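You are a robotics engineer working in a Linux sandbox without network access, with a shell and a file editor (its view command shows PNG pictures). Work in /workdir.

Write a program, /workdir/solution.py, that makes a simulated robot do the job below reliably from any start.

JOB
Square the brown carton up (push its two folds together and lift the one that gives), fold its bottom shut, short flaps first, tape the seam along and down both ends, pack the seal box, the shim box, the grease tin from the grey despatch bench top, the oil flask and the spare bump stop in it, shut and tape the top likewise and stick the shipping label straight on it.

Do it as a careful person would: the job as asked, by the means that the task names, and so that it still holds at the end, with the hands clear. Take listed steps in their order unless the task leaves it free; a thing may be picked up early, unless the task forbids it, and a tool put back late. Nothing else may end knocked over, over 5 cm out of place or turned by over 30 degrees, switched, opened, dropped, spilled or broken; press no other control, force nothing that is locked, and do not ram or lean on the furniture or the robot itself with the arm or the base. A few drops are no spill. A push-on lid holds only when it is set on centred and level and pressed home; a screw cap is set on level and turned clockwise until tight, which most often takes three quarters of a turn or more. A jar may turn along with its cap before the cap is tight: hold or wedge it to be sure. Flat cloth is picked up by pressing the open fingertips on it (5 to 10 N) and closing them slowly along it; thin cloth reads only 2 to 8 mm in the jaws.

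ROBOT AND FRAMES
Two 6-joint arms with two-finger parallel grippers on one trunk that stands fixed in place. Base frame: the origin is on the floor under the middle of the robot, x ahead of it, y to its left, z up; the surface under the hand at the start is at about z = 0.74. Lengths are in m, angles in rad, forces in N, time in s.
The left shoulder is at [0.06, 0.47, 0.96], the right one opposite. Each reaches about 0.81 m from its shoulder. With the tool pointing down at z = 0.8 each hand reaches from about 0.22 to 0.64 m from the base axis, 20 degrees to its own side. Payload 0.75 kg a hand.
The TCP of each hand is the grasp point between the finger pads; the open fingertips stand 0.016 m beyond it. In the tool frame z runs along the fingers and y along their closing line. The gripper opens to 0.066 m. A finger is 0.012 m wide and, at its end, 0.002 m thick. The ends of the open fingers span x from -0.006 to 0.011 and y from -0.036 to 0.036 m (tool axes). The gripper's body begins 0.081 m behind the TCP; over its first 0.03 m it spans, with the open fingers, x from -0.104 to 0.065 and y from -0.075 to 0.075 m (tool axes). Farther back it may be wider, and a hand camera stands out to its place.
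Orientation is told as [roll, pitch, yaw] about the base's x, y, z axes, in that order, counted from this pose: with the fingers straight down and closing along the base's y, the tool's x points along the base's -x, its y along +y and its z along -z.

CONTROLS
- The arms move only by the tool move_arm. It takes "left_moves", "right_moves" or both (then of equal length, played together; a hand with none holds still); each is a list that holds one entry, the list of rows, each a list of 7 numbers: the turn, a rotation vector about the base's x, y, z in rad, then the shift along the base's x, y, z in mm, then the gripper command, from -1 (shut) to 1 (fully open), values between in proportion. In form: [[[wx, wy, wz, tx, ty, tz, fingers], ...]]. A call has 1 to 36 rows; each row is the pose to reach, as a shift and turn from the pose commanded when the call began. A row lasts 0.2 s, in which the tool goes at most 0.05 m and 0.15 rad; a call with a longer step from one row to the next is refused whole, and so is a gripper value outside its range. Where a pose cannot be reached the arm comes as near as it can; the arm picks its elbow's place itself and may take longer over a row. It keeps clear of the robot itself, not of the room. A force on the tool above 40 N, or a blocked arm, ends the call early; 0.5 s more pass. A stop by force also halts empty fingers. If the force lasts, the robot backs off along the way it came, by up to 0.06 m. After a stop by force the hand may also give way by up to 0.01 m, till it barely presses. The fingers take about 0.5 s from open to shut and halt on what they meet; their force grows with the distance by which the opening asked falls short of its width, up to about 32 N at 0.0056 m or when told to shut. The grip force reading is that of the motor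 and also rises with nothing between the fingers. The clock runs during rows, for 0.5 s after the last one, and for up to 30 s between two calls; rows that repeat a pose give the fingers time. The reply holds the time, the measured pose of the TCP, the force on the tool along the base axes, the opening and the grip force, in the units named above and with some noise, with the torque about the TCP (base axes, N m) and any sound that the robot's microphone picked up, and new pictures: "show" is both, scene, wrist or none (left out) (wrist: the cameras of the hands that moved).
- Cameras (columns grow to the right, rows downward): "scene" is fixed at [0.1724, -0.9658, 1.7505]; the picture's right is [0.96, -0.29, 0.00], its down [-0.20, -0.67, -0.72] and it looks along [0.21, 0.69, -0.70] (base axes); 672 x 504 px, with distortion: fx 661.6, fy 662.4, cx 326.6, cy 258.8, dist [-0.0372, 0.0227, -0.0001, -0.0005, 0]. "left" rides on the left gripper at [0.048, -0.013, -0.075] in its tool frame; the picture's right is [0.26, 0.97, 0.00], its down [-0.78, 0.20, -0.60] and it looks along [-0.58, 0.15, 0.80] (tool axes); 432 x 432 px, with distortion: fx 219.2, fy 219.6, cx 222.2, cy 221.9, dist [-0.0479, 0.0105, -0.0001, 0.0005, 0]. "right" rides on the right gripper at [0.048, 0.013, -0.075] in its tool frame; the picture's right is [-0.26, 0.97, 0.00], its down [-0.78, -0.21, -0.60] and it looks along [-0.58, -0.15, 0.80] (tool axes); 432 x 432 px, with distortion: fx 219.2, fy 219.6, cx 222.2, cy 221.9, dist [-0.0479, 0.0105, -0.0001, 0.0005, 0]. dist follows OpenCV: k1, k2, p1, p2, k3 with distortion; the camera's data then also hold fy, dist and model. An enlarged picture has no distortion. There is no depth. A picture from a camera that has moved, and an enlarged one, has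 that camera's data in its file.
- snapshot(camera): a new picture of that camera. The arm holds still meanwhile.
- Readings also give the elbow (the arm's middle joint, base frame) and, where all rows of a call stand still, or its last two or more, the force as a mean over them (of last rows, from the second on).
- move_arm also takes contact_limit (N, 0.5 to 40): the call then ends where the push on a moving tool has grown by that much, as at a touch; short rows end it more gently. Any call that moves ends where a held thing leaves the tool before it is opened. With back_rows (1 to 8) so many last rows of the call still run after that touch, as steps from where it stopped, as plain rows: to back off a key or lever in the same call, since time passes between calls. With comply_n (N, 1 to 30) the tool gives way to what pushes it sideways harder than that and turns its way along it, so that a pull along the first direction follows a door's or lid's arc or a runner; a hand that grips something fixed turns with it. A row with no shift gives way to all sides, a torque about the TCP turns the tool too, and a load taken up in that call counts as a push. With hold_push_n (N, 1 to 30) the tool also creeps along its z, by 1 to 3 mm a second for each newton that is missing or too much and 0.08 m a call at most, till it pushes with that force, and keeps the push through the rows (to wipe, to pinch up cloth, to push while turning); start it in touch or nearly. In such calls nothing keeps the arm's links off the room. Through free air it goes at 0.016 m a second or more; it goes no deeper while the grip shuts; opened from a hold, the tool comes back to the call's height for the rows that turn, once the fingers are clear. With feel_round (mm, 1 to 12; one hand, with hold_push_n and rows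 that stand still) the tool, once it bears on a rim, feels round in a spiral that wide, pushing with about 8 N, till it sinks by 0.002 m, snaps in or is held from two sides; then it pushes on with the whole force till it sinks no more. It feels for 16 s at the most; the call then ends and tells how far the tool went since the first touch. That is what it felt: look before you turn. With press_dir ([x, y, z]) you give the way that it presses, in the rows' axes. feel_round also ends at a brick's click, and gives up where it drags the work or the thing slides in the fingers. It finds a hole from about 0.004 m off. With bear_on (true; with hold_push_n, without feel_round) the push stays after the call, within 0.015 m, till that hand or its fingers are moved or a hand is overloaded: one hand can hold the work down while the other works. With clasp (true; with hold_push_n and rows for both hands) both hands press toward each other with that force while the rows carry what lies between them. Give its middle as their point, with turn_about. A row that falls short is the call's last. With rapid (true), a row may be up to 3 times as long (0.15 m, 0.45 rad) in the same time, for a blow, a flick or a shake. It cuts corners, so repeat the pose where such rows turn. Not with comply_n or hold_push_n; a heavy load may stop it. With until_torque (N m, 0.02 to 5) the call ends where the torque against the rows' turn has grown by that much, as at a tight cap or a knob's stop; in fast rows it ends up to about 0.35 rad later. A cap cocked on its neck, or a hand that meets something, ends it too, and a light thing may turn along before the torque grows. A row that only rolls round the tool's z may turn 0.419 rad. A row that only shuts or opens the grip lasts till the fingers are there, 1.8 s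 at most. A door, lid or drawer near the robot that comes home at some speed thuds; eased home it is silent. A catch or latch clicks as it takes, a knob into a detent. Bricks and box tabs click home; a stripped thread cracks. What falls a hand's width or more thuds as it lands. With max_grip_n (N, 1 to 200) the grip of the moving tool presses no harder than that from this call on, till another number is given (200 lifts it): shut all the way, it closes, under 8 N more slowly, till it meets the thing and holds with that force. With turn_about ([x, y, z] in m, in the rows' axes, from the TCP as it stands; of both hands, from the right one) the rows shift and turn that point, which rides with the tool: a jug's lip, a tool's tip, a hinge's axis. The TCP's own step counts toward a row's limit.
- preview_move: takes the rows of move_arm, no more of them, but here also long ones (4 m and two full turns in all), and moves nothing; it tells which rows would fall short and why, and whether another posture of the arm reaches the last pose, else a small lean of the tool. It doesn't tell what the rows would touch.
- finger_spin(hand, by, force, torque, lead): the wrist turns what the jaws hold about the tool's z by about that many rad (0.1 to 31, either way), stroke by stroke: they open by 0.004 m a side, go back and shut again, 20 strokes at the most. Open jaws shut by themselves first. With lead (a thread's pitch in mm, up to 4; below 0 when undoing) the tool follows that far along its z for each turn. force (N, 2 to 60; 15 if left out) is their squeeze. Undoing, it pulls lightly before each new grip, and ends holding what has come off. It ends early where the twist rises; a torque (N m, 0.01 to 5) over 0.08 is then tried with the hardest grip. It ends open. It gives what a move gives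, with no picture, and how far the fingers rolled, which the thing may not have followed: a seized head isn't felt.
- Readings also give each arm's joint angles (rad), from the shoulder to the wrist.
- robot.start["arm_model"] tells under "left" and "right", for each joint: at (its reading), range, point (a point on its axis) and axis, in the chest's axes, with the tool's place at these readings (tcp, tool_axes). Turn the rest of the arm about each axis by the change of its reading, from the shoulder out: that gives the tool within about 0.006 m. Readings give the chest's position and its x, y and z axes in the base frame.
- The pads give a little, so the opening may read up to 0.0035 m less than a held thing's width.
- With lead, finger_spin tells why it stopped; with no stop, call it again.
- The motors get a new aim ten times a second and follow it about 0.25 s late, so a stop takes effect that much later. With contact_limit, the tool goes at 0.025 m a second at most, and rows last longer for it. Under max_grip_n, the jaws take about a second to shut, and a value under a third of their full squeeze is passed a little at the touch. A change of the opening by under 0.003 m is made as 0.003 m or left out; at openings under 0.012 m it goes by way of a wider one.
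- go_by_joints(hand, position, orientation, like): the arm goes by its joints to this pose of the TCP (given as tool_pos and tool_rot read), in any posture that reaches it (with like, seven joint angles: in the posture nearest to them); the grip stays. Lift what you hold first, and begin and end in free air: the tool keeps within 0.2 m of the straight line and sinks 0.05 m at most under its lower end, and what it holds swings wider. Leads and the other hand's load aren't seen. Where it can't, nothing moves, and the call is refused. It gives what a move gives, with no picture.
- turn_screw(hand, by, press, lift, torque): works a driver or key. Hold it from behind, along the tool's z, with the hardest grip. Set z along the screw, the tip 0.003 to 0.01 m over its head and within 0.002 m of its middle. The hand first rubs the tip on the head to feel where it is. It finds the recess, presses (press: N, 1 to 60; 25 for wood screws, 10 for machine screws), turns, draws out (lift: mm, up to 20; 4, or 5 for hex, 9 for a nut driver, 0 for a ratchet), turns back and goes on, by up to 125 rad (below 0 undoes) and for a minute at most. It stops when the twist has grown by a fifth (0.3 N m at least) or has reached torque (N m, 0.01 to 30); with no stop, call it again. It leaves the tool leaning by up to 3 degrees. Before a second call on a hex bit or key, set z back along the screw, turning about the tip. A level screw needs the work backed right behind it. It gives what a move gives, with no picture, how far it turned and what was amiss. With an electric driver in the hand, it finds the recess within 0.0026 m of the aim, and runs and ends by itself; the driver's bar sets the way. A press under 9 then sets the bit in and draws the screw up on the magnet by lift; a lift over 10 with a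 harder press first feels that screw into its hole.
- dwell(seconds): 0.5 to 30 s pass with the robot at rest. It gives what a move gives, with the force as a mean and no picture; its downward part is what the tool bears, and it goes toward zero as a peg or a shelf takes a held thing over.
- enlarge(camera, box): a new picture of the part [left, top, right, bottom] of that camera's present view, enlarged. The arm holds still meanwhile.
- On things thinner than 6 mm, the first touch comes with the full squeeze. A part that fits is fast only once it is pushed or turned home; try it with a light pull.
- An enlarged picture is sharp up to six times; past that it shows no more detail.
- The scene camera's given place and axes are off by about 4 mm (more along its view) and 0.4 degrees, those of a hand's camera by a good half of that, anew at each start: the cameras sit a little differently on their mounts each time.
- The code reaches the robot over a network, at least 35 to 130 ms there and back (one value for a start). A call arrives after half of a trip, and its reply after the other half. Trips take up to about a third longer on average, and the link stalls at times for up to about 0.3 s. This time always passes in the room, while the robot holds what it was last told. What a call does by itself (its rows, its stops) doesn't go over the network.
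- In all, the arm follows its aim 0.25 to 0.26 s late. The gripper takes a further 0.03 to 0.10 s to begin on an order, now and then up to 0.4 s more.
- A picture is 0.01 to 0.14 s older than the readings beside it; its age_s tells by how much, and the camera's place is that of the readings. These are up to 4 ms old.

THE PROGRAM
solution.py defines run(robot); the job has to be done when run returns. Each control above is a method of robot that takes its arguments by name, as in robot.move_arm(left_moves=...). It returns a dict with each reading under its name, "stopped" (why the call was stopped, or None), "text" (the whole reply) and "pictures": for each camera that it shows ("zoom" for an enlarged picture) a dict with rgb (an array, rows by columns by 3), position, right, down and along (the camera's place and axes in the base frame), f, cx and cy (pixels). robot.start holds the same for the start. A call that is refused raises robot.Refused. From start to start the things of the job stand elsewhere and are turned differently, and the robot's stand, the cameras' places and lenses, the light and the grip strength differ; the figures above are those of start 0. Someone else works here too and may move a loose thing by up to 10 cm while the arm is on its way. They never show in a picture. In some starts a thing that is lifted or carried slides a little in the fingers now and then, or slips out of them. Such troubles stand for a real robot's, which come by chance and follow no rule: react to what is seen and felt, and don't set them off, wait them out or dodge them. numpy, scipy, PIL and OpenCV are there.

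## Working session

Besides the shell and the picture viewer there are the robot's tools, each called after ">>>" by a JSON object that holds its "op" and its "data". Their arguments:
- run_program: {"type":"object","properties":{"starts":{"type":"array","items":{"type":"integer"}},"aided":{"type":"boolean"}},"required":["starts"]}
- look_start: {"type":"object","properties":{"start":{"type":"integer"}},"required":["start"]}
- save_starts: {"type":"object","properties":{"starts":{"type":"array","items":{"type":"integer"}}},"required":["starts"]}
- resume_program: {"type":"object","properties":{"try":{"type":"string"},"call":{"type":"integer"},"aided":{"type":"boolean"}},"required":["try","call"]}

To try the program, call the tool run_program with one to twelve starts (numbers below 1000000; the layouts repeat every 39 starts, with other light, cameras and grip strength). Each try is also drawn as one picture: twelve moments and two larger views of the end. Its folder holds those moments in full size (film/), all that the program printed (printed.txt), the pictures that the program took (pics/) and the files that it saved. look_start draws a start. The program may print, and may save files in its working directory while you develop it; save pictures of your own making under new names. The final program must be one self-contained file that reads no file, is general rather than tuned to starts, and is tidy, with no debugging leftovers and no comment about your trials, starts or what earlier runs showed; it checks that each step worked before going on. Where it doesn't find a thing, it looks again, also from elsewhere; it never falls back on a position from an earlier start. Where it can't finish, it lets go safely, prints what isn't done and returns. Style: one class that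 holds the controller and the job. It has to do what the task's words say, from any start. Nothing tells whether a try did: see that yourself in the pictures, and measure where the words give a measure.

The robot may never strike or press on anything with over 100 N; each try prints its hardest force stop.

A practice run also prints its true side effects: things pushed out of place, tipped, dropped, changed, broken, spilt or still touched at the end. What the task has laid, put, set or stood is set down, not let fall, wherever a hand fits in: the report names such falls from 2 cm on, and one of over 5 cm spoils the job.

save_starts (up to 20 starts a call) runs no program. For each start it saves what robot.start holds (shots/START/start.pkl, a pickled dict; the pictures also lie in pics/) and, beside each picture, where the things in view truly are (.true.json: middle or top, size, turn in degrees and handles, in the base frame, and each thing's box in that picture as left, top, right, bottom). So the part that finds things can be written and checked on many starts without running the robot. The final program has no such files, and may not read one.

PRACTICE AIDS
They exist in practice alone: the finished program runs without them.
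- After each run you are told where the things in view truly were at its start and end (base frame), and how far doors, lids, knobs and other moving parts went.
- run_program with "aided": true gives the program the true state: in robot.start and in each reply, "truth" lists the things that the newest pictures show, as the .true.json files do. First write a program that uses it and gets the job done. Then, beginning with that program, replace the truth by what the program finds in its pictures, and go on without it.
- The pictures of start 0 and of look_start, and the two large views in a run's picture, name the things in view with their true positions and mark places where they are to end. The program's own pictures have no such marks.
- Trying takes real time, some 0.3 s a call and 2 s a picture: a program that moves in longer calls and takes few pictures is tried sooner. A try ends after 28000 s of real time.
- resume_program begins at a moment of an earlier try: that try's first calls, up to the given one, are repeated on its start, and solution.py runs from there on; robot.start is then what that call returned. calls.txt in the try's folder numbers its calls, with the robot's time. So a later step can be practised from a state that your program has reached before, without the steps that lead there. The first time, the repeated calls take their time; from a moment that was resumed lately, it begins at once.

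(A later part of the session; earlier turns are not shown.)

```bash
cd /workdir && cat src/c_motion.py src/d_look.py
```

```text
class Packer:
    """Moves the two arms, looks through the cameras and does the job."""

    def __init__(self, robot):
        self.robot = robot
        self.state = dict(robot.start)
        self.errors = {camera: np.zeros(18) for camera in CAMERAS}
        self.way = {hand: np.zeros(6) for hand in SIDE}
        self.grip = {hand: 1.0 for hand in SIDE}
        self.goal = {hand: self.tool(hand) for hand in SIDE}
        self.aim, self.command, self.places, self.held = {}, {}, {}, {}
        self.upset = self.barred = self.jammed = False
        self.blocks = {"bench": (pose([0.7, 0, 0.37]), [0.48, 2, 0.37]), "stand": (pose([-0.2, 0, 0.415]), [0.383, 0.61, 0.415]),
                       "board": board(pose([0.53, -0.15, TABLE]), 0.45), "unseen": (pose([0.45, -0.2, TABLE]), [0.3, 0.7, 0.085])}
        self.blocks.update({hand + " shoulder": (pose(shoulder(hand) - 0.04 * Z), [0.055, 0.055, 0.09]) for hand in SIDE})
        self.rest_free(SIDE)
        self.mount = {hand: inverse(self.reading(hand)) @ camera_pose(robot.start["pictures"][hand]) for hand in SIDE}
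        self.grey = {camera: np.float32([140, 145, 155]) for camera in CAMERAS}

    # ------------------------------------------------------------ readings

    def call(self, name, **arguments):
        try:
            reply = getattr(self.robot, name)(**arguments)
        except self.robot.Refused as refusal:
            self.rest_free(SIDE)
            raise Trouble(f"a call was refused ({refusal})") from refusal
        self.state.update(reply)
        return reply

    def reading(self, hand):
        turn = Rotation.from_euler("xyz", self.state[hand + "_tool_rot"]).as_matrix()
        return pose(self.state[hand + "_tool_pos"], turn @ TOOL_DOWN)

    def joints(self, hand):
        return joints_for(hand, self.reading(hand))[0]

    def tool(self, hand):
        """Where the tool truly is."""
        return true_pose(hand, self.errors[hand], self.joints(hand))

    def posture(self, hand, frame, near=np.zeros(6)):
        """Joint readings at which the tool is truly at frame, and their margin."""
        errors = self.errors[hand]
        joints, margin = joints_for(hand, inverse(arm_foot(hand, errors)) @ frame, near)
        return joints - errors[:6], margin

    def solve(self, hand, frame, near):
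        joints, margin = self.posture(hand, frame, near)
        if margin < -0.1:
            raise Trouble(f"the {hand} arm cannot reach {frame[:3, 3].round(2)}")
        return joints

    # ------------------------------------------------------------ moving

    def rest_free(self, hands):
        """These hands touch nothing, so their readings tell where their commands lie."""
        for hand in hands:
            self.aim[hand] = self.joints(hand)
            self.command[hand] = forward(hand, self.aim[hand] + lag(hand, self.aim[hand], self.way[hand]))

    def play(self, rows, grip, **options):
        """Sends the arms through rows of joint angles."""
        self.grip.update(grip or {})
        for first in range(0, len(next(iter(rows.values()))), 36):
            moves = {}
            for hand in rows:
                start, steps = self.command[hand], []
                for joints in rows[hand][first:first + 36]:
                    self.way[hand] = np.clip(self.way[hand] + (joints - self.aim[hand]) / 0.002, -1, 1)
                    step = difference(self.command[hand], forward(hand, joints + lag(hand, joints, self.way[hand])))
                    step /= max(1, np.linalg.norm(step[:3]) / 0.049, np.linalg.norm(step[3:]) / 0.148)
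                    self.aim[hand], self.command[hand] = joints, nudged(self.command[hand], step)
                    step = difference(start, self.command[hand])
                    steps.append(np.r_[step[3:], 1000 * step[:3], self.grip[hand]].tolist())
                moves[hand + "_moves"] = [steps]
            reply = self.call("move_arm", **moves, **options)
            if reply["stopped"]:
                for hand in SIDE:
                    self.aim[hand], self.command[hand] = self.joints(hand), self.reading(hand)
                    self.goal[hand] = self.tool(hand)
                raise Trouble(f"a move was stopped ({reply['stopped']})")
            self.rest_free([hand for hand in rows if f"{hand} hand out of reach" in reply["text"]])

    def move(self, speed=0.15, spin=0.6, grip=None, rest=1, free=(), options=None, **paths):
        """Takes each named hand along straight lines through its pose or poses, both in step.

        The hands in free touch nothing at the end.
        """
        paths = {hand: list(np.reshape(path, (-1, 4, 4))) for hand, path in paths.items()}
        legs = max([1] + [len(path) for path in paths.values()])
        for hand in grip or {}:
            paths.setdefault(hand, [self.goal[hand]] * legs)
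        times, routes, rows = np.full(legs, 1e-3), {}, {}
        for hand, path in paths.items():
            routes[hand] = [true_pose(hand, self.errors[hand], self.aim[hand])] + path
            steps = np.array([difference(a, b) for a, b in zip(routes[hand], path)])
            times = np.max([times, np.linalg.norm(steps[:, :3], axis=1) / speed,
                            np.linalg.norm(steps[:, 3:], axis=1) / spin], axis=0)
        clock = np.linspace(0, times.sum(), int(times.sum() / 0.2) + 2)[1:]
        marks = np.r_[np.interp(clock, np.r_[0, np.cumsum(times)], np.arange(legs + 1)), [legs] * rest]
        for hand, route in routes.items():
            joints, rows[hand] = self.aim[hand], []
            for mark in marks:
                leg = min(int(mark), legs - 1)
                joints = self.solve(hand, blend(route[leg], route[leg + 1], mark - leg), joints)
                rows[hand].append(joints)
        self.goal.update({hand: path[-1] for hand, path in paths.items()})
        self.play(rows, grip, **(options or {}))
        self.rest_free(free)

    def swing(self, grip=None, **targets):
        """Takes each named hand through free air by its joints to its pose."""
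        ends, count = {}, 1
        self.goal.update(targets)
        for hand, frame in targets.items():
            start, end = self.aim[hand], self.solve(hand, frame, np.zeros(6))
            way = [forward(hand, joints) for joints in np.linspace(start, end, 11)]
            steps = np.array([difference(a, b) for a, b in zip(way, way[1:])])
            count = max(count, 10 * np.linalg.norm(steps[:, :3], axis=1).max() / 0.045,
                        10 * np.linalg.norm(steps[:, 3:], axis=1).max() / 0.14, np.abs(end - start).max() / 0.2)
            ends[hand] = start, end
        rows = {hand: [*np.linspace(start, end, int(count) + 2)[1:], end] for hand, (start, end) in ends.items()}
        self.play(rows, grip)
        self.rest_free(targets)

    def balls(self, hand, joints):
        """Middles and radii of balls that cover an arm and what it holds."""
        load = []
        if hand in self.held:
            name, frame = self.held[hand]
            load = [[*apply(frame, ball[:3]), ball[3]] for ball in thing_balls(name)]
        middles, radii = arm_balls(hand, joints + self.errors[hand][:6], 0.033 * (self.grip[hand] + 1), load)
        return apply(arm_foot(hand, self.errors[hand]), middles), radii

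    def clearance(self, hand, joints, other):
        """The gap between an arm and anything known on the bench or the other arm, at these joint angles of both."""
        middles, radii = self.balls(hand, joints)
        others, sizes = self.balls(OTHER[hand], other)
        gaps = np.linalg.norm(middles[:, None] - others, axis=2).T - sizes[:, None] - 0.02
        return (np.vstack([gaps] + [block_gap(block, middles) for block in self.blocks.values()]) - radii).min()

    def travel(self, grip=None, margin=0.025, **targets):
        """Takes each named hand straight up, over whatever lies between, and straight down to its pose."""
        starts, ends = {}, {}
        ways = {hand: np.linspace(self.aim[hand], self.solve(hand, targets[hand], np.zeros(6)) if hand in targets else self.aim[hand], 15)
                for hand in SIDE}
        for hand, target in targets.items():
            best = None
            for up, down in sorted(np.ndindex(6, 6), key=sum):
                start = leaned(hand, shifted(self.goal[hand], 0.05 * up * Z)) if up else self.goal[hand]
                end = leaned(hand, shifted(target, 0.05 * down * Z)) if down else target
                if min(room(hand, [start]) if up else 0, room(hand, [end, target])) < -0.05:
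                    continue
                way = np.linspace(self.solve(hand, start, self.aim[hand]), self.solve(hand, end, np.zeros(6)), 15)
                gaps = np.array([self.clearance(hand, *both) for both in zip(way, ways[OTHER[hand]])])
                short = (np.minimum(margin, np.minimum(gaps[0] + RAMP, gaps[-1] + RAMP[::-1])) - gaps).max()
                lack = max(short, 0) + np.maximum(0.01 - gaps[[0, -1]], 0).sum() / 2
                if best is None or lack < best[0] - 0.001:
                    best = lack, short, start, end, way
                if lack == 0:
                    break
            if best is None or best[1] > margin:
                raise Trouble(f"the {hand} hand has no free way to {target[:3, 3].round(2)}")
            starts[hand], ends[hand], ways[hand] = best[2:]
        if any(starts[hand] is not self.goal[hand] for hand in targets):
            self.move(free=targets, speed=0.2, rest=0, **starts)
        self.swing(grip, **ends)
        if any(ends[hand] is not targets[hand] for hand in targets):
            self.move(free=targets, **targets)

    def offset(self, hand):
        """Where the tool is, counted from its goal."""
        return (self.tool(hand) - self.goal[hand])[:3, 3]

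    def settle(self, *hands):
        """Brings hands that touch nothing exactly to their goals."""
        for _ in range(2):
            off = [hand for hand in hands if np.linalg.norm(self.offset(hand)) > 0.002]
            if off:
                self.move(free=off, **{hand: self.goal[hand] for hand in off})

    def back_off(self, hand, distance):
        return leaned(hand, self.goal[hand] @ pose(-distance * Z))

    def raised(self, hand, height):
        return leaned(hand, shifted(self.goal[hand], height * Z))

    def span(self):
        """The distance between the two hands' fingertips."""
        return np.linalg.norm(apply(self.tool("left"), FINGERTIP) - apply(self.tool("right"), FINGERTIP))

    def opening(self, hand):
        return self.state[hand + "_opening"]

    # ------------------------------------------------------------ looking

    def picture(self, camera, box=None):
        """A view through a camera, with the parts that the arms hide marked as not known."""
        if camera in SIDE:
            self.call("dwell", seconds=0.5)
        if box is None:
            reply = self.call("snapshot", camera=camera)
        else:
            reply = self.call("enlarge", camera=camera, box=[int(edge) for edge in box])
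        picture = next(iter(reply["pictures"].values()))
        lens, rgb = straighten(picture)
        view = dict(lens=lens, camera=camera, mount=camera_pose(picture))
        if camera in SIDE:
            view.update(joints=self.joints(camera), mount=inverse(self.reading(camera)) @ view["mount"])
        eye, hidden = self.eye(view), np.zeros(rgb.shape[:2], np.uint8)
        grey = bench_colour(view, eye, rgb)
        self.grey[camera] = self.grey[camera] if grey is None else grey
        view.update(colour_maps(rgb, self.grey[camera]))
        for hand in SIDE:
            if hand == camera:
                for side in (-1, 1):
                    finger = (FINGER_HULL + self.opening(hand) / 2 * Y) * [1, side, 1]
                    fill_hull(hidden, project(view, inverse(self.tool(hand)) @ eye, finger))
                continue
            for middle, radius in zip(*arm_balls(hand, self.joints(hand), self.opening(hand))):
                depth = (middle - eye[:3, 3]) @ eye[:3, 2]
                if depth > 0.02:
                    size = (radius + 0.015) / depth * view["lens"][0, 0]
                    cv2.circle(hidden, np.clip(project(view, eye, middle), -9000, 9000).astype(int).tolist(), int(size), 1, -1)
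        hidden &= (view["value"] < 0.7) & (view["tape"] < 0.5)
        view["known"] = 1 - cv2.dilate(hidden, np.ones((5, 5))).astype(np.float32)
        return view

    def eye(self, view, errors=None):
        """Where the view's camera truly was."""
        camera = view["camera"]
        errors = (errors or self.errors)[camera]
        mount = nudged(view["mount"], errors[12:])
        return true_pose(camera, errors, view["joints"]) @ mount if camera in SIDE else mount

    def above(self, views, names, height, low, high, step):
        return from_above(views, [self.eye(view) for view in views], names, height, low, high, step)

    def facing(self, hand, place, target, roll=0.0):
        """Tool pose with the hand's camera at place and target in the part of its picture that the fingers leave free."""
        mount = self.mount[hand]
        sight = axes(mount[:3, :3] @ [0, -0.4, 1], X)
        home = unit((shoulder(hand) - place) * [1, 1, 0])
        turn = axes(np.asarray(target) - place, rot(Z * roll) @ home - 0.3 * Z) @ sight.T
        return pose(place - turn @ mount[:3, 3], turn)

    def viewpoints(self, hand, target, places, rolls=(0, 0.6, -0.6, 1.2, -1.2), other=None):
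        """Those poses for a look at target from these places that the arm can take in free air."""
        other = self.aim[OTHER[hand]] if other is None else joints_for(OTHER[hand], other)[0]
        for place in places:
            for roll in rolls:
                frame = self.facing(hand, np.array(place, float), target, roll)
                joints, margin = joints_for(hand, frame)
                if margin > 0.12 and self.clearance(hand, joints, other) > 0.035:
                    yield frame

    def look(self, hand, target, places):
        """A view of target from the first of these places that the hand can get to, as a list."""
        for frame in self.viewpoints(hand, target, places):
            self.travel(grip={hand: 1}, **{hand: frame})
            return [self.picture(hand)]
        return []

    def withdraw(self, *hands):
        """Takes hands up and to their own sides."""
        self.travel(**{hand: pose([0.26, 0.36 * SIDE[hand] - 0.12, 1.06], TOOL_DOWN) for hand in hands})

    def overview(self):
        """Views that together show the whole bench."""
        views = []
        for hand, targets in (("right", [(0.42, -0.6), (0.48, -0.22)]), ("left", [(0.36, -0.04), (0.55, 0.2), (0.32, 0.28)])):
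            for x, y in targets:
                places = [(x - back, y + SIDE[hand] * 0.04, z) for back in (0.06, 0.1, 0.15) for z in (1.14, 1.2)]
                views += self.look(hand, [x, y, TABLE], places)
            self.withdraw(hand)
        return views + [self.picture("scene")]

    def views_of(self, target, hands, turn=0.0):
        """Views of target by those of these hands that are empty, each from its own side, and by the scene camera."""
        frames = {}
        for hand in [hand for hand in hands if hand not in self.held]:
            way = bearing(shoulder(hand) - target) + SIDE[hand] * turn
            places = [target + out * heading(way + aside) + up * Z
                      for out, up in ((0.25, 0.29), (0.29, 0.26), (0.19, 0.35)) for aside in (0, 0.4, -0.4)]
            for frame in islice(self.viewpoints(hand, target, places, other=frames.get(OTHER[hand])), 1):
                frames[hand] = frame
        if frames:
            self.travel(grip=dict.fromkeys(frames, 1), **frames)
        return [self.picture(camera) for camera in [*frames, "scene"]]

    def calibrate(self, views):
        """Finds the flat carton and, from views of it in many postures, how the arms and cameras truly stand."""
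        views = list(views)
        maps, grid, _ = self.above(views, ["card"], TABLE + 0.007, (0.05, -0.75), (0.8, 0.25), 0.005)
        score, fold = match(maps, grid, BLANK, np.arange(-170, -9, 4) * DEG)
        if score < 0.4:
            raise Trouble("the flat carton was not found")
        middle, fold = fold[:3, 3], fold @ pose([-(LENGTH + WIDTH) / 2, 0, -0.007])
        chance = np.random.default_rng(0)
        for hand in ("right", "left"):
            places = middle + chance.uniform([-0.28, -0.3, 0.22], [0.06, 0.36, 0.42], (150, 3))
            frames = list(self.viewpoints(hand, middle, places, (-1.3, -0.6, 0, 0.6, 1.3)))
            postures = np.array([joints_for(hand, frame)[0] for frame in frames]) * [2, 2, 2, 1, 1, 0.7]
            nearest, chosen = np.linalg.norm(postures - postures.mean(axis=0), axis=1), []
            for _ in range(7):
                chosen.append(nearest.argmax())
                nearest = np.minimum(nearest, np.linalg.norm(postures - postures[chosen[-1]], axis=1))
            for k in sorted(chosen, key=lambda k: postures[k, 5]):
                self.travel(**{hand: frames[k]})
                views.append(self.picture(hand))
            self.withdraw(hand)

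        seen = {hand: np.r_[np.zeros(12), camera_shift([view for view in views if view["camera"] == hand]), 0, 0, 0] for hand in SIDE}

        def errors(x):
            return {"left": seen["left"] + x[4:22], "right": seen["right"] + x[22:40], "scene": np.r_[np.zeros(12), x[40:]]}

        def scene(x):
            corner = 2 * DEG + x[3]
            return carton_panels(lying(slid(fold, x), corner), corner), [self.eye(view, errors(x)) for view in views]

        arm = [0.012] * 3 + [0.05] * 3 + [0.007] * 3 + [0.01] * 3 + [0.0005] * 3 + [0.005] * 3
        spread = [0.05, 0.05, 0.2, 0.004] + arm + arm + [0.005] * 3 + [0.007] * 3
        x, share = fit_outline(views, scene, spread, (0.06, 0.04, 0.02, 0.01, 0.005, 0.003, 0.002))
        if share < 0.5:
            raise Trouble("the cameras' views of the flat carton do not agree")
        self.errors = errors(x)
        self.goal = {hand: self.tool(hand) for hand in SIDE}
        self.note_carton(lying(slid(fold, x), 2 * DEG), 2 * DEG, np.zeros(8))

    def note_carton(self, frame, corner, flaps):
        self.carton, self.corner, self.flaps = grounded(frame, corner, flaps), corner, np.array(flaps)
        self.blocks["carton"], self.postures = carton_block(self.carton, corner, flaps), [self.carton]

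    def locate(self, hands=SIDE, corner=0.1, flaps=0.05):
        """Looks where the carton is and how it is folded. Corner and flaps tell how unsure these angles are.

        If it is not as expected, it is looked at from other sides, and other places and ways of being folded are tried.
        """

        def fit(frame, upper, spread):
            def state(x):
                angles = self.corner + x[3], np.r_[np.minimum(upper + x[4:], 92 * DEG), self.flaps[4:]]
                return grounded(slid(frame, x), *angles), *angles

            spread = np.r_[spread[:4], spread[4:] if frame[2, 2] > 0.5 else [0.01] * 4]
            x, score = fit_shape(views, [self.eye(view) for view in views], lambda x: carton_panels(*state(x)), ("card", "tape"), spread)
            return score, state(x)

        guesses = [(frame, self.flaps[:4], np.r_[0.03, 0.03, 0.15, corner, np.broadcast_to(flaps, 4)]) for frame in self.postures]
        for turn, least in ((0, 0.8), (0.6, 0.77), (-0.5, 0.72)):
            views = self.views_of(self.carton[:3, 3], hands, turn)
            score, found = max((fit(*guess) for guess in guesses), key=lambda result: result[0])
            if score > least:
                self.note_carton(*found)
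                return score
            wide = np.r_[0.05, 0.05, 0.3, 0.05 + corner, [0.2, 0.1] * 2]
            guesses = guesses[:len(self.postures)] + [(found[0], found[2][:4], wide)]
            guesses += [(slid(frame, [0, 0, angle]), self.flaps[:4], wide) for frame in self.postures for angle in (-0.7, 0, 0.7)]
            if found[0][2, 2] > 0.5:
                guesses += [(found[0], SHUT * shut, wide) for shut in ([0, 0, 0, 0], [0, 1, 0, 1], [1, 1, 1, 1])]
        raise Trouble("the carton was not found in a shape that it can have")

    def find_near(self, name, views, place, within=0.13, degrees=180, least=0.52):
        """Finds a thing near a place and heading, first roughly and then closely, and notes where it is."""
        length, width, height, pattern = THINGS[name]
        degrees = min(degrees, 60) if name == "label" else degrees
        for size, step, turns in ((length + 0.02 + within, 0.003, np.arange(-degrees, degrees + 1, 10)), (length + 0.02, 0.0012, np.arange(-10, 11))):
            maps, grid, _ = self.above(views, {part[0] for part in pattern}, TABLE + height, place[:2, 3] - size, place[:2, 3] + size, step)
            score, place = match(maps, grid, pattern, [0] if length == width else bearing(place[:, 0]) + turns * DEG)
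        if score < least:
            return None
        self.places[name] = shifted(place, -height * Z)
        self.blocks[name] = thing_block(name, self.places[name])
        return self.places[name]

    def spot(self, name, views=None):
        """Looks for a thing from close by and from the side where it was last, else at its likeliest place on the bench."""
        for again in (False, True):
            if again or name not in self.places:
                middle = pose([0.45, -0.55 if name == "tape gun" else 0, TABLE])
                if self.find_near(name, self.overview() if again or not views else views, middle, 0.45, least=0.25) is None:
                    continue
            target = apply(self.places[name], THINGS[name][2] * Z)
            hand = min(SIDE, key=lambda hand: np.linalg.norm(target - shoulder(hand)) - 0.03 * SIDE[hand])
            way = bearing(shoulder(hand) - target)
            for aside, nearest, height in ((0, 0.04, 0.25), (1.2, 0.13, 0.3), (-1.2, 0.13, 0.3)):
                places = [target + (nearest + out) * heading(way + aside) + height * Z for out in (0, 0.04, 0.08, 0.13, 0.18, -0.09)]
                if self.find_near(name, self.look(hand, target, places), self.places[name]) is not None:
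                    return self.places[name]
        raise Trouble(f"the {name} was not found")
```

```bash
cd /workdir && cat src/e_bench.py dev/j.py
```

```text
    # ------------------------------------------------------------ the bench and the places for the work

    def survey(self):
        """Finds the carton, the bench's edges, the leaflet's board and everything else."""
        views = self.overview()
        self.calibrate(views)
        maps, grid, _ = self.above(views, ["card", "grey", "light"], TABLE, (0.12, -0.6), (0.85, 0.6), 0.004)
        top, step = np.maximum(maps["card"], maps["grey"]), [1, 1, 1, -1, -1, -1]
        self.near_edge = grid[np.convolve(top[:70, 25:200].mean(axis=1), step, "valid").argmax() + 3, 0, 0]
        self.left_edge = grid[0, np.convolve(top[50:120, 190:].mean(axis=0), step, "valid").argmin() + 193, 1]
        foot = match({name: maps[name][90:, :225] for name in maps}, grid[90:, :225], BOARD, np.arange(-15, 16, 2) * DEG)[1]
        self.blocks["board"] = board(foot, 0.215)
        for name in THINGS:
            if self.find_near(name, views, pose([0.45, -0.6 if name == "tape gun" else 0.1, TABLE]), 0.35) is None:
                self.spot(name, views)
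        del self.blocks["unseen"]

    def misfit(self, needs, names):
        """How much room the work lacks: at the arms' limits, and between these blocks and the arms or the carton."""
        middles, radii, margin = needs
        lacks = [0.02 - margin / 7]
        for name in names:
            gaps = block_gap(self.blocks[name], middles) - radii
            lacks += [0.02 - gaps[radii > 0].min(), 0.7 * (0.022 - gaps[radii == 0].min())]
        return np.linalg.norm(np.maximum(lacks, 0))

    def best_place(self, places, work):
        """The first of the places where the work has room and is within reach, else the one that comes nearest to it."""
        best = np.inf, None
        for place in places:
            misfit = self.misfit(work(place), FIXTURES)
            if misfit < best[0] - 0.001:
                best = misfit, place
            if misfit < 0.001:
                break
        return best[1]

    def suits(self, work, place, planned, slack):
        """Whether a place near the planned one is about as good for the work."""
        names = set(self.blocks) - {"bench", "carton"}
        near = np.abs(difference(place, planned) * [1, 1, 0, 0, 0, 0.2]).max() < 0.025 + 2 * slack
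        return near and self.misfit(work(place), names) < self.misfit(work(planned), names) + slack

    def places_near(self, x, y, degrees, height, turns):
        """Frames on the bench about a wanted one, nearest first."""
        steps = product((0, 0.02, 0.04, -0.02, -0.04), np.arange(-0.18, 0.07, 0.02), turns)
        steps = sorted(steps, key=lambda step: np.linalg.norm(np.array(step) * [1.3, 1, 0.003]))
        return [standing(x + dx, y + dy, (degrees + turn) * DEG, height) for dx, dy, turn in steps if x + dx > self.near_edge + 0.085]

    def plan(self):
        """Chooses the places for squaring, taping and packing, and notes what part of the bench they take."""
        edge = self.near_edge
        folds = self.places_near(max(0.36, edge + 0.11), 0.04, -90, 0, (0, 8, -8, 16, -16))
        self.fold_place, self.slide = self.best_place(product(folds, (0, 0.04, 0.08)), lambda choice: squaring(*choice))
        self.work_place = self.best_place(self.places_near(max(0.35, edge + 0.12), -0.1, -38, ON_END, (0, 8, -8, 16, -16, 24)), taping)
        self.pack_place = self.best_place(self.places_near(max(0.35, edge + 0.13), -0.05, -75, ON_END, (0, 6, -8, -16)), packing)
        points = [carton_points(lying(fold, 0.03), 0.03) for fold in self.drag_way(self.fold_place)]
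        points += [carton_points(frame) for frame in standing_up(lying(self.fold_place, np.pi / 2), self.pack_place)]
        points += [carton_points(blend(self.pack_place, self.work_place, share)) for share in (0.3, 0.6)]
        between = sweep([("left", on_blank("left", [self.fold_place], 0.045)[0])], points)
        middles, radii, _ = joined(squaring(self.fold_place, 0), taping(self.work_place), packing(self.pack_place), between)
        low = middles[:, 2] - radii < TABLE + 0.05
        self.taken = middles[low, :2], np.maximum(radii[low], 0.005)

    def spare_room(self, name, place):
        """How far an item at this place is from the part of the bench that the work takes."""
        middles, radii = self.taken
        frame, half = thing_block(name, place)
        return (block_gap((frame, half), np.c_[middles, np.full(len(radii), frame[2, 3])]) - radii).min()

    # ------------------------------------------------------------ items

    def merit(self, hand, frame, blocks):
        """How well a hand can get to a pose among blocks: its least gap or joint margin, in m, up to 12 mm."""
        joints, margin = self.posture(hand, frame)
        if margin < 0.05:
            return -1
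        middles, radii = arm_balls(hand, joints_for(hand, frame)[0])
        gap = min((block_gap(block, middles) - radii).min() for block in blocks)
        over = min(self.posture(hand, way, joints)[1] for way in (frame @ pose(-0.04 * Z), leaned(hand, shifted(frame, 0.06 * Z))))
        return min(gap, (margin - 0.05) / 24, over / 5, 0.012) if over > 0 else -1

    def around(self, name, **instead):
        """The blocks round a thing; the hands' fingertips may come down to the bench and to flat card."""
        blocks = {**self.blocks, **instead}
        return [(shifted(frame, -0.01 * Z), half) if other == "bench" or other == "carton" and min(half) < 0.01 else (frame, half)
                for other, (frame, half) in blocks.items() if other != name]

    def grasps(self, name, hand, place, leans, blocks):
        """Usable tool poses round an item at this place, the most fitting first."""
        length, width, height, _ = THINGS[name]
        middle = np.array([-0.008 * (name == "oil flask"), 0, height / 2])
        home = bearing(place[:3, 3] - shoulder(hand)) - bearing(place[:, 0])
        turns = home + np.arange(0, 360, 20) * DEG if length == width else np.array([0, np.pi])
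        found = []
        for lean, tilt, turn in product(leans, (0, 12, -12) if length != width else [0], turns):
            grasp = pose(middle, rot(Z * turn) @ hand_axes(lean, tilt)) @ pose(-FINGERTIP)
            merit = self.merit(hand, place @ grasp, blocks)
            if merit > -0.002:
                found.append((merit - 2e-4 * (abs(lean - leans[0]) + abs(tilt)) - 1e-3 * abs(wrap(turn - home)), grasp))
        return [grasp for _, grasp in sorted(found, key=lambda entry: -entry[0])]

    def packing_grasps(self, name, place, offsets=(0, 10, -10, 20, -20)):
        """Grasps by which an item can be set level into the carton when that stands ready for packing."""
        blocks = self.around(name, carton=carton_block(self.pack_place, np.pi / 2, np.r_[OPEN, SHUT]))
        return self.grasps(name, "left", place, SLOTS[name][1] + np.array(offsets), blocks)

    def unmoved(self, name, hand):
        """Whether the hand's camera shows a thing about where it was; if not, it is looked for."""
        place = self.places[name]
        if self.find_near(name, [self.picture(hand)], place, 0.02, 10, 0.38) is None:
            self.spot(name)
            return False
        return np.abs(difference(place, self.places[name]) * [1, 1, 0, 0, 0, 0.07]).max() < 0.009

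    def pick(self, name, hand, choose, force):
        """Grips a thing by the grasp that choose gives for its place, with looks on the way down; gives that grasp."""
        for _ in range(5):
            grasp = choose(self.places[name])
            self.travel(grip={hand: 1}, **{hand: leaned(hand, self.places[name] @ grasp @ pose(-0.09 * Z))})
            if self.unmoved(name, hand):
                self.move(free=[hand], **{hand: self.places[name] @ grasp @ pose(-0.04 * Z)})
                self.settle(hand)
                if self.unmoved(name, hand):
                    break
        else:
            raise Trouble(f"the {name} is not where it was seen")
        self.move(speed=0.05, **{hand: [self.places[name] @ grasp @ pose(-back * Z) for back in (0.035, 0)]})
        if self.offset(hand)[2] > 0.008:
            raise Trouble(f"a finger came down on the {name}")
        self.move(grip={hand: -1}, rest=7, options={"max_grip_n": force})
        self.held[hand] = name, inverse(self.tool(hand)) @ self.places[name]
        del self.blocks[name]
        return grasp

    def holds(self, hand):
        """Whether the jaws stand at the width of what they should hold."""
        name = self.held[hand][0]
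        return -0.011 < self.opening(hand) - {"tape gun": 0.026, "label": 0}.get(name, 2 * THINGS[name][1]) < 0.005

    def take_item(self, name, hand, choose):
        """Picks an item up, after a look at how it sits between the fingers."""
        self.pick(name, hand, choose, 10)
        meant = self.held[hand][1]
        place = self.find_near(name, [self.picture(hand)], self.places[name], 0.02, 20, 0.42)
        self.blocks.pop(name, None)
        if place is not None:
            self.held[hand] = name, inverse(self.tool(hand)) @ place
        if not self.holds(hand) or np.linalg.norm((self.held[hand][1] - meant)[:3, 3]) > 0.015:
            self.release(hand)
            raise Trouble(f"the {name} was not gripped properly")
        self.move(speed=0.1, free=[hand], **{hand: self.raised(hand, 0.07)})

    def release(self, hand, gap=0.008):
        """Opens the jaws a little, and notes where the thing now stands."""
        name, frame = self.held.pop(hand)
        place = self.tool(hand) @ frame
        self.places[name] = standing(*place[:2, 3], bearing(place[:, 0]), 0)
        self.blocks[name] = thing_block(name, self.places[name])
        self.move(grip={hand: min(1.0, (self.opening(hand) + gap + 0.002) / 0.033 - 1)}, rest=3)

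    def set_down(self, hand, place):
        """Sets what the hand holds down on the bench."""
        name, frame = self.held[hand]
        target = shifted(place @ inverse(frame), 0.001 * Z)
        self.travel(**{hand: leaned(hand, shifted(target, 0.07 * Z))})
        self.move(free=[hand], **{hand: shifted(target, 0.02 * Z)})
        self.move(speed=0.02, **{hand: target})
        if not self.holds(hand):
            raise Trouble(f"the {name} slipped out")
        self.release(hand, 0.016)
        self.move(free=[hand], speed=0.1, **{hand: [self.back_off(hand, 0.04), leaned(hand, shifted(self.back_off(hand, 0.04), 0.05 * Z))]})

    def ready(self, name, place):
        return self.spare_room(name, place) > 0.015 and len(self.packing_grasps(name, place)) > 0

    def parking(self, name, hand, grasp, final=True):
        """A free place for an item held by this grasp: out of the work's way if final, else just nearer to the left arm."""
        size, blocks = THINGS[name][0], self.around(name)
        spots = level_grid((max(self.near_edge, 0.2) + size + 0.01, -0.2), (0.66, self.left_edge - size - 0.005), 0.02, TABLE).reshape(-1, 3)
        others = [block for other, block in self.blocks.items() if other not in (name, "bench")]
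        free = np.min([block_gap(block, spots + 0.01 * Z) for block in others], axis=0) - size
        away = (np.linalg.norm(spots[:, None, :2] - self.taken[0], axis=2) - self.taken[1]).min(axis=1) - size
        far = np.linalg.norm((spots - shoulder("left"))[:, :2], axis=1)
        now = np.linalg.norm((self.places[name][:3, 3] - shoulder("left"))[:2])
        usable = (free > 0.012) & (away > 0.005 if final else far < now - 0.06)
        worth = np.minimum(free, 0.035) + final * np.minimum(away, 0.04) - (0.1 if final else 1) * np.abs(far - 0.35)
        for k in sorted(np.nonzero(usable)[0], key=lambda k: -worth[k])[:60]:
            home = bearing(spots[k] - shoulder(hand)) - bearing(-grasp[:, 0])
            for turn in (0, 0.7, -0.7, 1.5, -1.5, 2.3, -2.3):
                place = standing(*spots[k, :2], home + turn, 0)
                if self.merit(hand, place @ grasp, blocks) > 0.006 and (not final or self.ready(name, place)):
                    return place
        return None

    def park(self, name):
        """Moves an item out of the work's way, or at least towards the left arm."""
        self.spot(name)
        if self.ready(name, self.places[name]):
            return
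        lean = SLOTS[name][1]
        for final, (hand, leans) in product((True, False), (("left", [max(lean, 0), 10, 25, 40, 50, -20]), ("right", [45, 30, 15, 0]))):
            for grasp in self.grasps(name, hand, self.places[name], leans, self.around(name))[:4]:
                place = self.parking(name, hand, grasp, final)
                if place is not None:
                    self.withdraw(OTHER[hand])
                    self.take_item(name, hand, lambda seen: self.checked(name, hand, seen, grasp))
                    return self.set_down(hand, place)
        self.draw_out(name)

    def draw_out(self, name):
        """Draws an item that is hemmed in or too far off a little way over the bench, by a fingertip on its top."""
        place, balls = self.places[name], np.array(thing_balls(name))
        others = [block for other, block in self.blocks.items() if other not in (name, "bench")]

        def worth(step):
            middles = apply(place, balls[:, :3]) + np.array([0.2, 0.5, 1])[:, None, None] * step
            gaps = np.min([block_gap(block, middles) - balls[:, 3] for block in others], axis=(0, 2))
            inside = min(middles[-1, :, 0].min() - self.near_edge, self.left_edge - middles[-1, :, 1].max()) - 0.035
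            return np.minimum(gaps, 0.03).sum() + 10 * min(inside, 0) - 0.2 * np.linalg.norm(middles[-1].mean(axis=0) - shoulder("left"))

        step = max((0.05 * heading(angle) for angle in np.arange(0, 360, 15) * DEG), key=worth)
        top = apply(place, (THINGS[name][2] + 0.001) * Z)
        for hand, dip, aside in product(SIDE, (80, 65, 50), (0, 0.6, -0.6)):
            touch = tip_pose(top, slope(heading(bearing(top - shoulder(hand)) + aside), dip * DEG), -Z)
            if min(self.merit(hand, frame, self.around(name)) for frame in (touch, shifted(touch, step))) > 0:
                self.withdraw(OTHER[hand])
                self.press_along(grip=-1, **{hand: [touch, shifted(touch, step)]})
                self.places[name] = shifted(place, step)
                self.spot(name)
                return
        raise Trouble(f"there is no way to move the {name} aside")

    def checked(self, name, hand, place, grasp):
        if self.merit(hand, place @ grasp, self.around(name)) < -0.006:
            raise Trouble(f"the {name} cannot be gripped as planned")
        return grasp

    def clear_bench(self):
        """Moves aside the items that are in the work's way or that could not be packed from where they are."""
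        for _ in range(4):
            names = [name for name in SLOTS if not self.ready(name, self.places[name])]
            for name in sorted(names, key=lambda name: -self.places[name][1, 3]):
                with suppress(Trouble):
                    self.attempt(self.park, name, tries=1)
        for name in SLOTS:
            if self.spare_room(name, self.places[name]) < 0:
                raise Trouble(f"the {name} is still in the way")
from lab import *
import traceback,functools
CFG=json.load(open('/workdir/dev/cfg.json'))
TN={'label':'shipping label','tape gun':'red tape gun'}
def where(e): return [f'{x.name}' for x in traceback.extract_tb(e.__traceback__) if '_cls' in x.filename][-5:]
class J(Lab):
    verbose=False
    def call(s,name,**k):
        r=Packer.call(s,name,**k); s.n+=1; s.take(r); s.raw=r
        ex=[l[:200] for l in r['text'].split('\n') if not l.startswith(('time_s','left_','right_','chest','left joints','right joints','taken','stops so')) and name!='enlarge']
        if ex and not r.get('stopped'): s.p('text',*ex)
        if name=='move_arm':
            F={h:np.linalg.norm(r[h+'_force']) for h in SIDE}
            who=[x.name for x in traceback.extract_stack() if '_cls' in x.filename and x.name not in('move','play','swing','roll','call','<lambda>')][-1]
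            if (s.verbose and who!='travel') or max(F.values())>30: s.st(' ',who,f'{s.span():.4f}')
            if who in CFG.get('film',[]): s.film()
            if who in CFG.get('wrist',[]): s.tag=who; s.picture('left'); s.tag=''
        return r
    def move(s,**k):
        who=[x.name for x in traceback.extract_stack() if '_cls' in x.filename and x.name not in('roll',)][-1]
        P={h:np.reshape(k[h],(-1,4,4)) for h in SIDE if h in k}; n=max([1]+[len(p) for p in P.values()]); st=CFG.get('split',{}).get(who)
        if not st or n==1: return super().move(**k)
        for i in range(0,n,st): super().move(**{**k,**{h:p[i:i+st] for h,p in P.items()},'free':k.get('free',()) if i+st>=n else ()})
    def film(s):
        P=s.carton[:3,3]; r=CFG.get('r',.24); keep=dict(s.state); s.truth={}
        if not hasattr(s,'sc'): s.sc={k:v for k,v in s.robot.snapshot(camera='scene')['pictures']['scene'].items() if k not in('rgb','truth')}; s.n+=1
        q=apply(inverse(camera_pose(s.sc)),P); u=q[:2]/q[2]*s.sc['f']+[s.sc['cx'],s.sc['cy']]; w=r/q[2]*s.sc['f']; u=np.clip(u,w,[672-w,504-w])
        s.call('enlarge',camera='scene',box=[int(a) for a in np.r_[u-w,u+w]]); C,th,f=s.tell('   film',())
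        if C is not None: s.p('      tips',*[(apply(inverse(C)@s.tool(h),FINGERTIP)*1e3).round(0) for h in SIDE])
    def locate(s,*a,**k):
        before=s.carton; s.truth={k:v for k,v in s.truth.items() if not any(w in k for w in('wall','flap','carton'))}; s.tag='locate'
        try: share=super().locate(*a,**k)
        finally:
            C,th,f=s.true_carton(); s.tag=''
            if C is not None:
                if C[:3,2]@s.carton[:3,2]<0: C=C@pose(axes=rot(X*np.pi)); f=f[[6,5,4,7,2,1,0,3]]; th=np.pi-th
                d=difference(C,s.carton)*[1e3,1e3,1e3,57.3,57.3,57.3]; m=difference(before,s.carton)*[1e3,1e3,1e3,57.3,57.3,57.3]
                s.p('locate',s.carton[:2,3],f'{bearing(s.carton[:,0])/DEG:.0f} err',d.round(0)[[0,1,2,5]],'moved',m.round(0)[[0,1,5]],f'th {s.corner/DEG:.0f}/{th/DEG:.0f}',(s.flaps[:4]/DEG).round(0).astype(int),(f/DEG).round(0).astype(int))
        s.p(f'  share {share:.2f}'); return share
    def find_near(s,name,views,*a,**k):
        P=super().find_near(name,views,*a,**k); t=s.truth.get(TN.get(name,name))
        if P is None: s.p('find',name,'NONE',t and t['centre'])
        elif t: s.p('find',name,P[:2,3],f'{bearing(P[:,0])/DEG:.0f} err',((P[:2,3]-t['centre'][:2])*1e3).round(0),f"{wrap(bearing(P[:,0])/DEG-t['yaw']-90*(name=='label'),180):.0f}" if 'tin' not in name and 'bump' not in name else '',f"tilt {t['tilt']}" if t['tilt'] else '')
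        return P
    upset=barred=jammed=False
    def note_trouble(s,e):
        s.p('RECOVER',str(e).replace('a move was stopped (stopped in ','').replace('; the commanded pose is now the measured one)','').replace('(the readings are from after the stop)',''),where(e)); s.st(); s.upset=True
        d={k:v for k,v in s.__dict__.items() if k not in NOSAVE}; d['state']={k:v for k,v in s.state.items() if k!='pictures'}; pickle.dump(d,open(f'ck_t{s.n}.pkl','wb'))
        s.count=getattr(s,'count',0)+1
        if CFG.get('fatal') and s.count>=CFG['fatal']: raise KeyboardInterrupt
    def plan(s):
        t=time.time(); super().plan(); f=lambda P:f'({P[0,3]:.2f},{P[1,3]:.2f},{bearing(P[:,0])/DEG:.0f})'
        s.p('plan',f(s.fold_place),f(s.work_place),f(s.pack_place),f'slide {s.slide} t{time.time()-t:.0f} edges {s.near_edge:.2f} {s.left_edge:.2f} fit',[round(s.misfit(w(p),("label","tape gun","board","stand"))*1e3) for w,p in ((partial(squaring,slide=s.slide),s.fold_place),(taping,s.work_place),(packing,s.pack_place))])
    def set_down(s,hand,place):
        s.p('set_down',hand,s.held[hand][0],place[:2,3]); return super().set_down(hand,place)
    def release(s,hand,*a):
        n=s.held[hand][0]
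        if n in SLOTS and not a and 'carton' in s.blocks and s.tool(hand)[2,3]<.85 and s.flaps[4]>1:
            s.truth.pop(n,0); s.call('snapshot',camera='left'); t=s.truth.get(n)
            if t: s.p('DROP',n[:4],f"{(t['centre'][2]-TABLE-.0075-SLOTS[n][0][2]-THINGS[n][2]/2)*1e3:.0f} t{t['tilt']:.0f} e{s.offset(hand)[2]*1e3:.0f}")
        return super().release(hand,*a)
    def gun_true(s,guess):
        t=s.truth['red tape gun']; hb=np.array([.1535,.0625,.029])
        def res(x):
            G=nudged(guess,x); R=G[:3,:3]
            return np.r_[(apply(G,[0,0,.029])-t['centre'])*1e3,(apply(G,[-.094,-.0165,.029])-t['handles'][0])*1e3,np.degrees(np.arccos(np.clip(R[2,2],-1,1)))-t['tilt'],
              np.degrees(wrap(np.arctan2(R[1,0],R[0,0])-DEG*t['yaw']))*np.hypot(R[0,0],R[1,0]),(2*np.abs(R[2])@hb-np.diff(t['foot_top_z'])[0])*500,x[3:]]
        return nudged(guess,least_squares(res,np.zeros(6)).x)
    def gun_note(s,tag):
        if 'red tape gun' in s.fresh:
            G=s.gun_true(s.tool('right')@s.held['right'][1]); g=inverse(G)@s.tool('right')
            s.p(tag,'gun in hand',(difference(gun_grasp(52),g)*[1e3,1e3,1e3,57.3,57.3,57.3]).round(1)); return inverse(g)
    def sight_gun(s):
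        s.tag='gun'
        try: share=super().sight_gun()
        finally: s.tag=''
        g=inverse(s.held['right'][1]); T=s.tool('right')@s.held['right'][1]; e=''
        if 'red tape gun' in s.truth: G=s.gun_true(T); e=((apply(T,ROLLER)-apply(G,ROLLER))@s.carton[:3,:3]*1e3).round(0),(rotvec(T@inverse(G))@s.carton[:3,:3]/DEG).round(0)
        s.p(f'sight {share:.2f}',(difference(gun_grasp(40),g)*[1e3,1e3,1e3,57.3,57.3,57.3]).round(1),'err',e)
    def roll(s,*st,**k):
        r=super().roll(*st,**k)
        if CFG.get('rolls'): s.p('  roll',np.round(st[-1],3),'->',(r*1e3).round(0),f"o{s.opening('right'):.4f}")
        if CFG.get('rolls',0)>1: s.true_roller()
        return r
    def true_roller(s):
        s.truth={}; s.picture('scene'); C,_,_=s.true_carton()
        if C[2,2]<0: C=C@pose(axes=rot(X*np.pi))
        if C[:3,0]@s.carton[:3,0]<0: C=C@pose(axes=rot(Z*np.pi))
        G=inverse(C)@s.gun_true(s.tool('right')@s.held['right'][1])
        D=inverse(s.carton)@C
        s.p('      true roller',(apply(G,ROLLER)*1e3).round(0),'dip',round(np.degrees(np.arctan2(-G[2,0],G[0,0]))),'axle',(G[:3,2]).round(2),'carton',(D[:3,3]*1e3).round(0),f'{bearing(D[:,0])/DEG:.1f}')
    def tape_shares(s):
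        s.tag='tape'; r=super().tape_shares(); s.tag=''; s.p('tape',r); return r
    def label_turn(s):
        s.tag='label'; r=super().label_turn(); s.tag=''; t=s.truth.get('shipping label'); s.p('label',r,t and (t['centre'],t['yaw'],t['tilt'])); return r
if CFG.get('patch'): exec(compile(open(f"/workdir/dev/{CFG['patch']}.py").read(),'patch_cls','exec'))
def run(robot):
    res=CFG.get('resume'); s=J(robot,resume=res); go=not res; s.verbose=False
    try:
        for name,(_,step,*a) in zip('survey clear square stand short1 bottom turn seal shim grease oil spare short2 top label'.split(),s.steps()):
            if go:
                s.verbose=name in CFG.get('verbose',[]); t=time.time(); s.attempt(step,*a); s.ck(name,f'real {time.time()-t:.0f}')
                if name==CFG.get('stop'): break
            go=go or name==res[1]
        s.withdraw(*SIDE); s.p('END')
    except Trouble as e: s.p('TROUBLE',e,where(e)); s.st()
    except KeyboardInterrupt: pass
    except Exception: s.p(traceback.format_exc()[-1500:])
    s.save()
```

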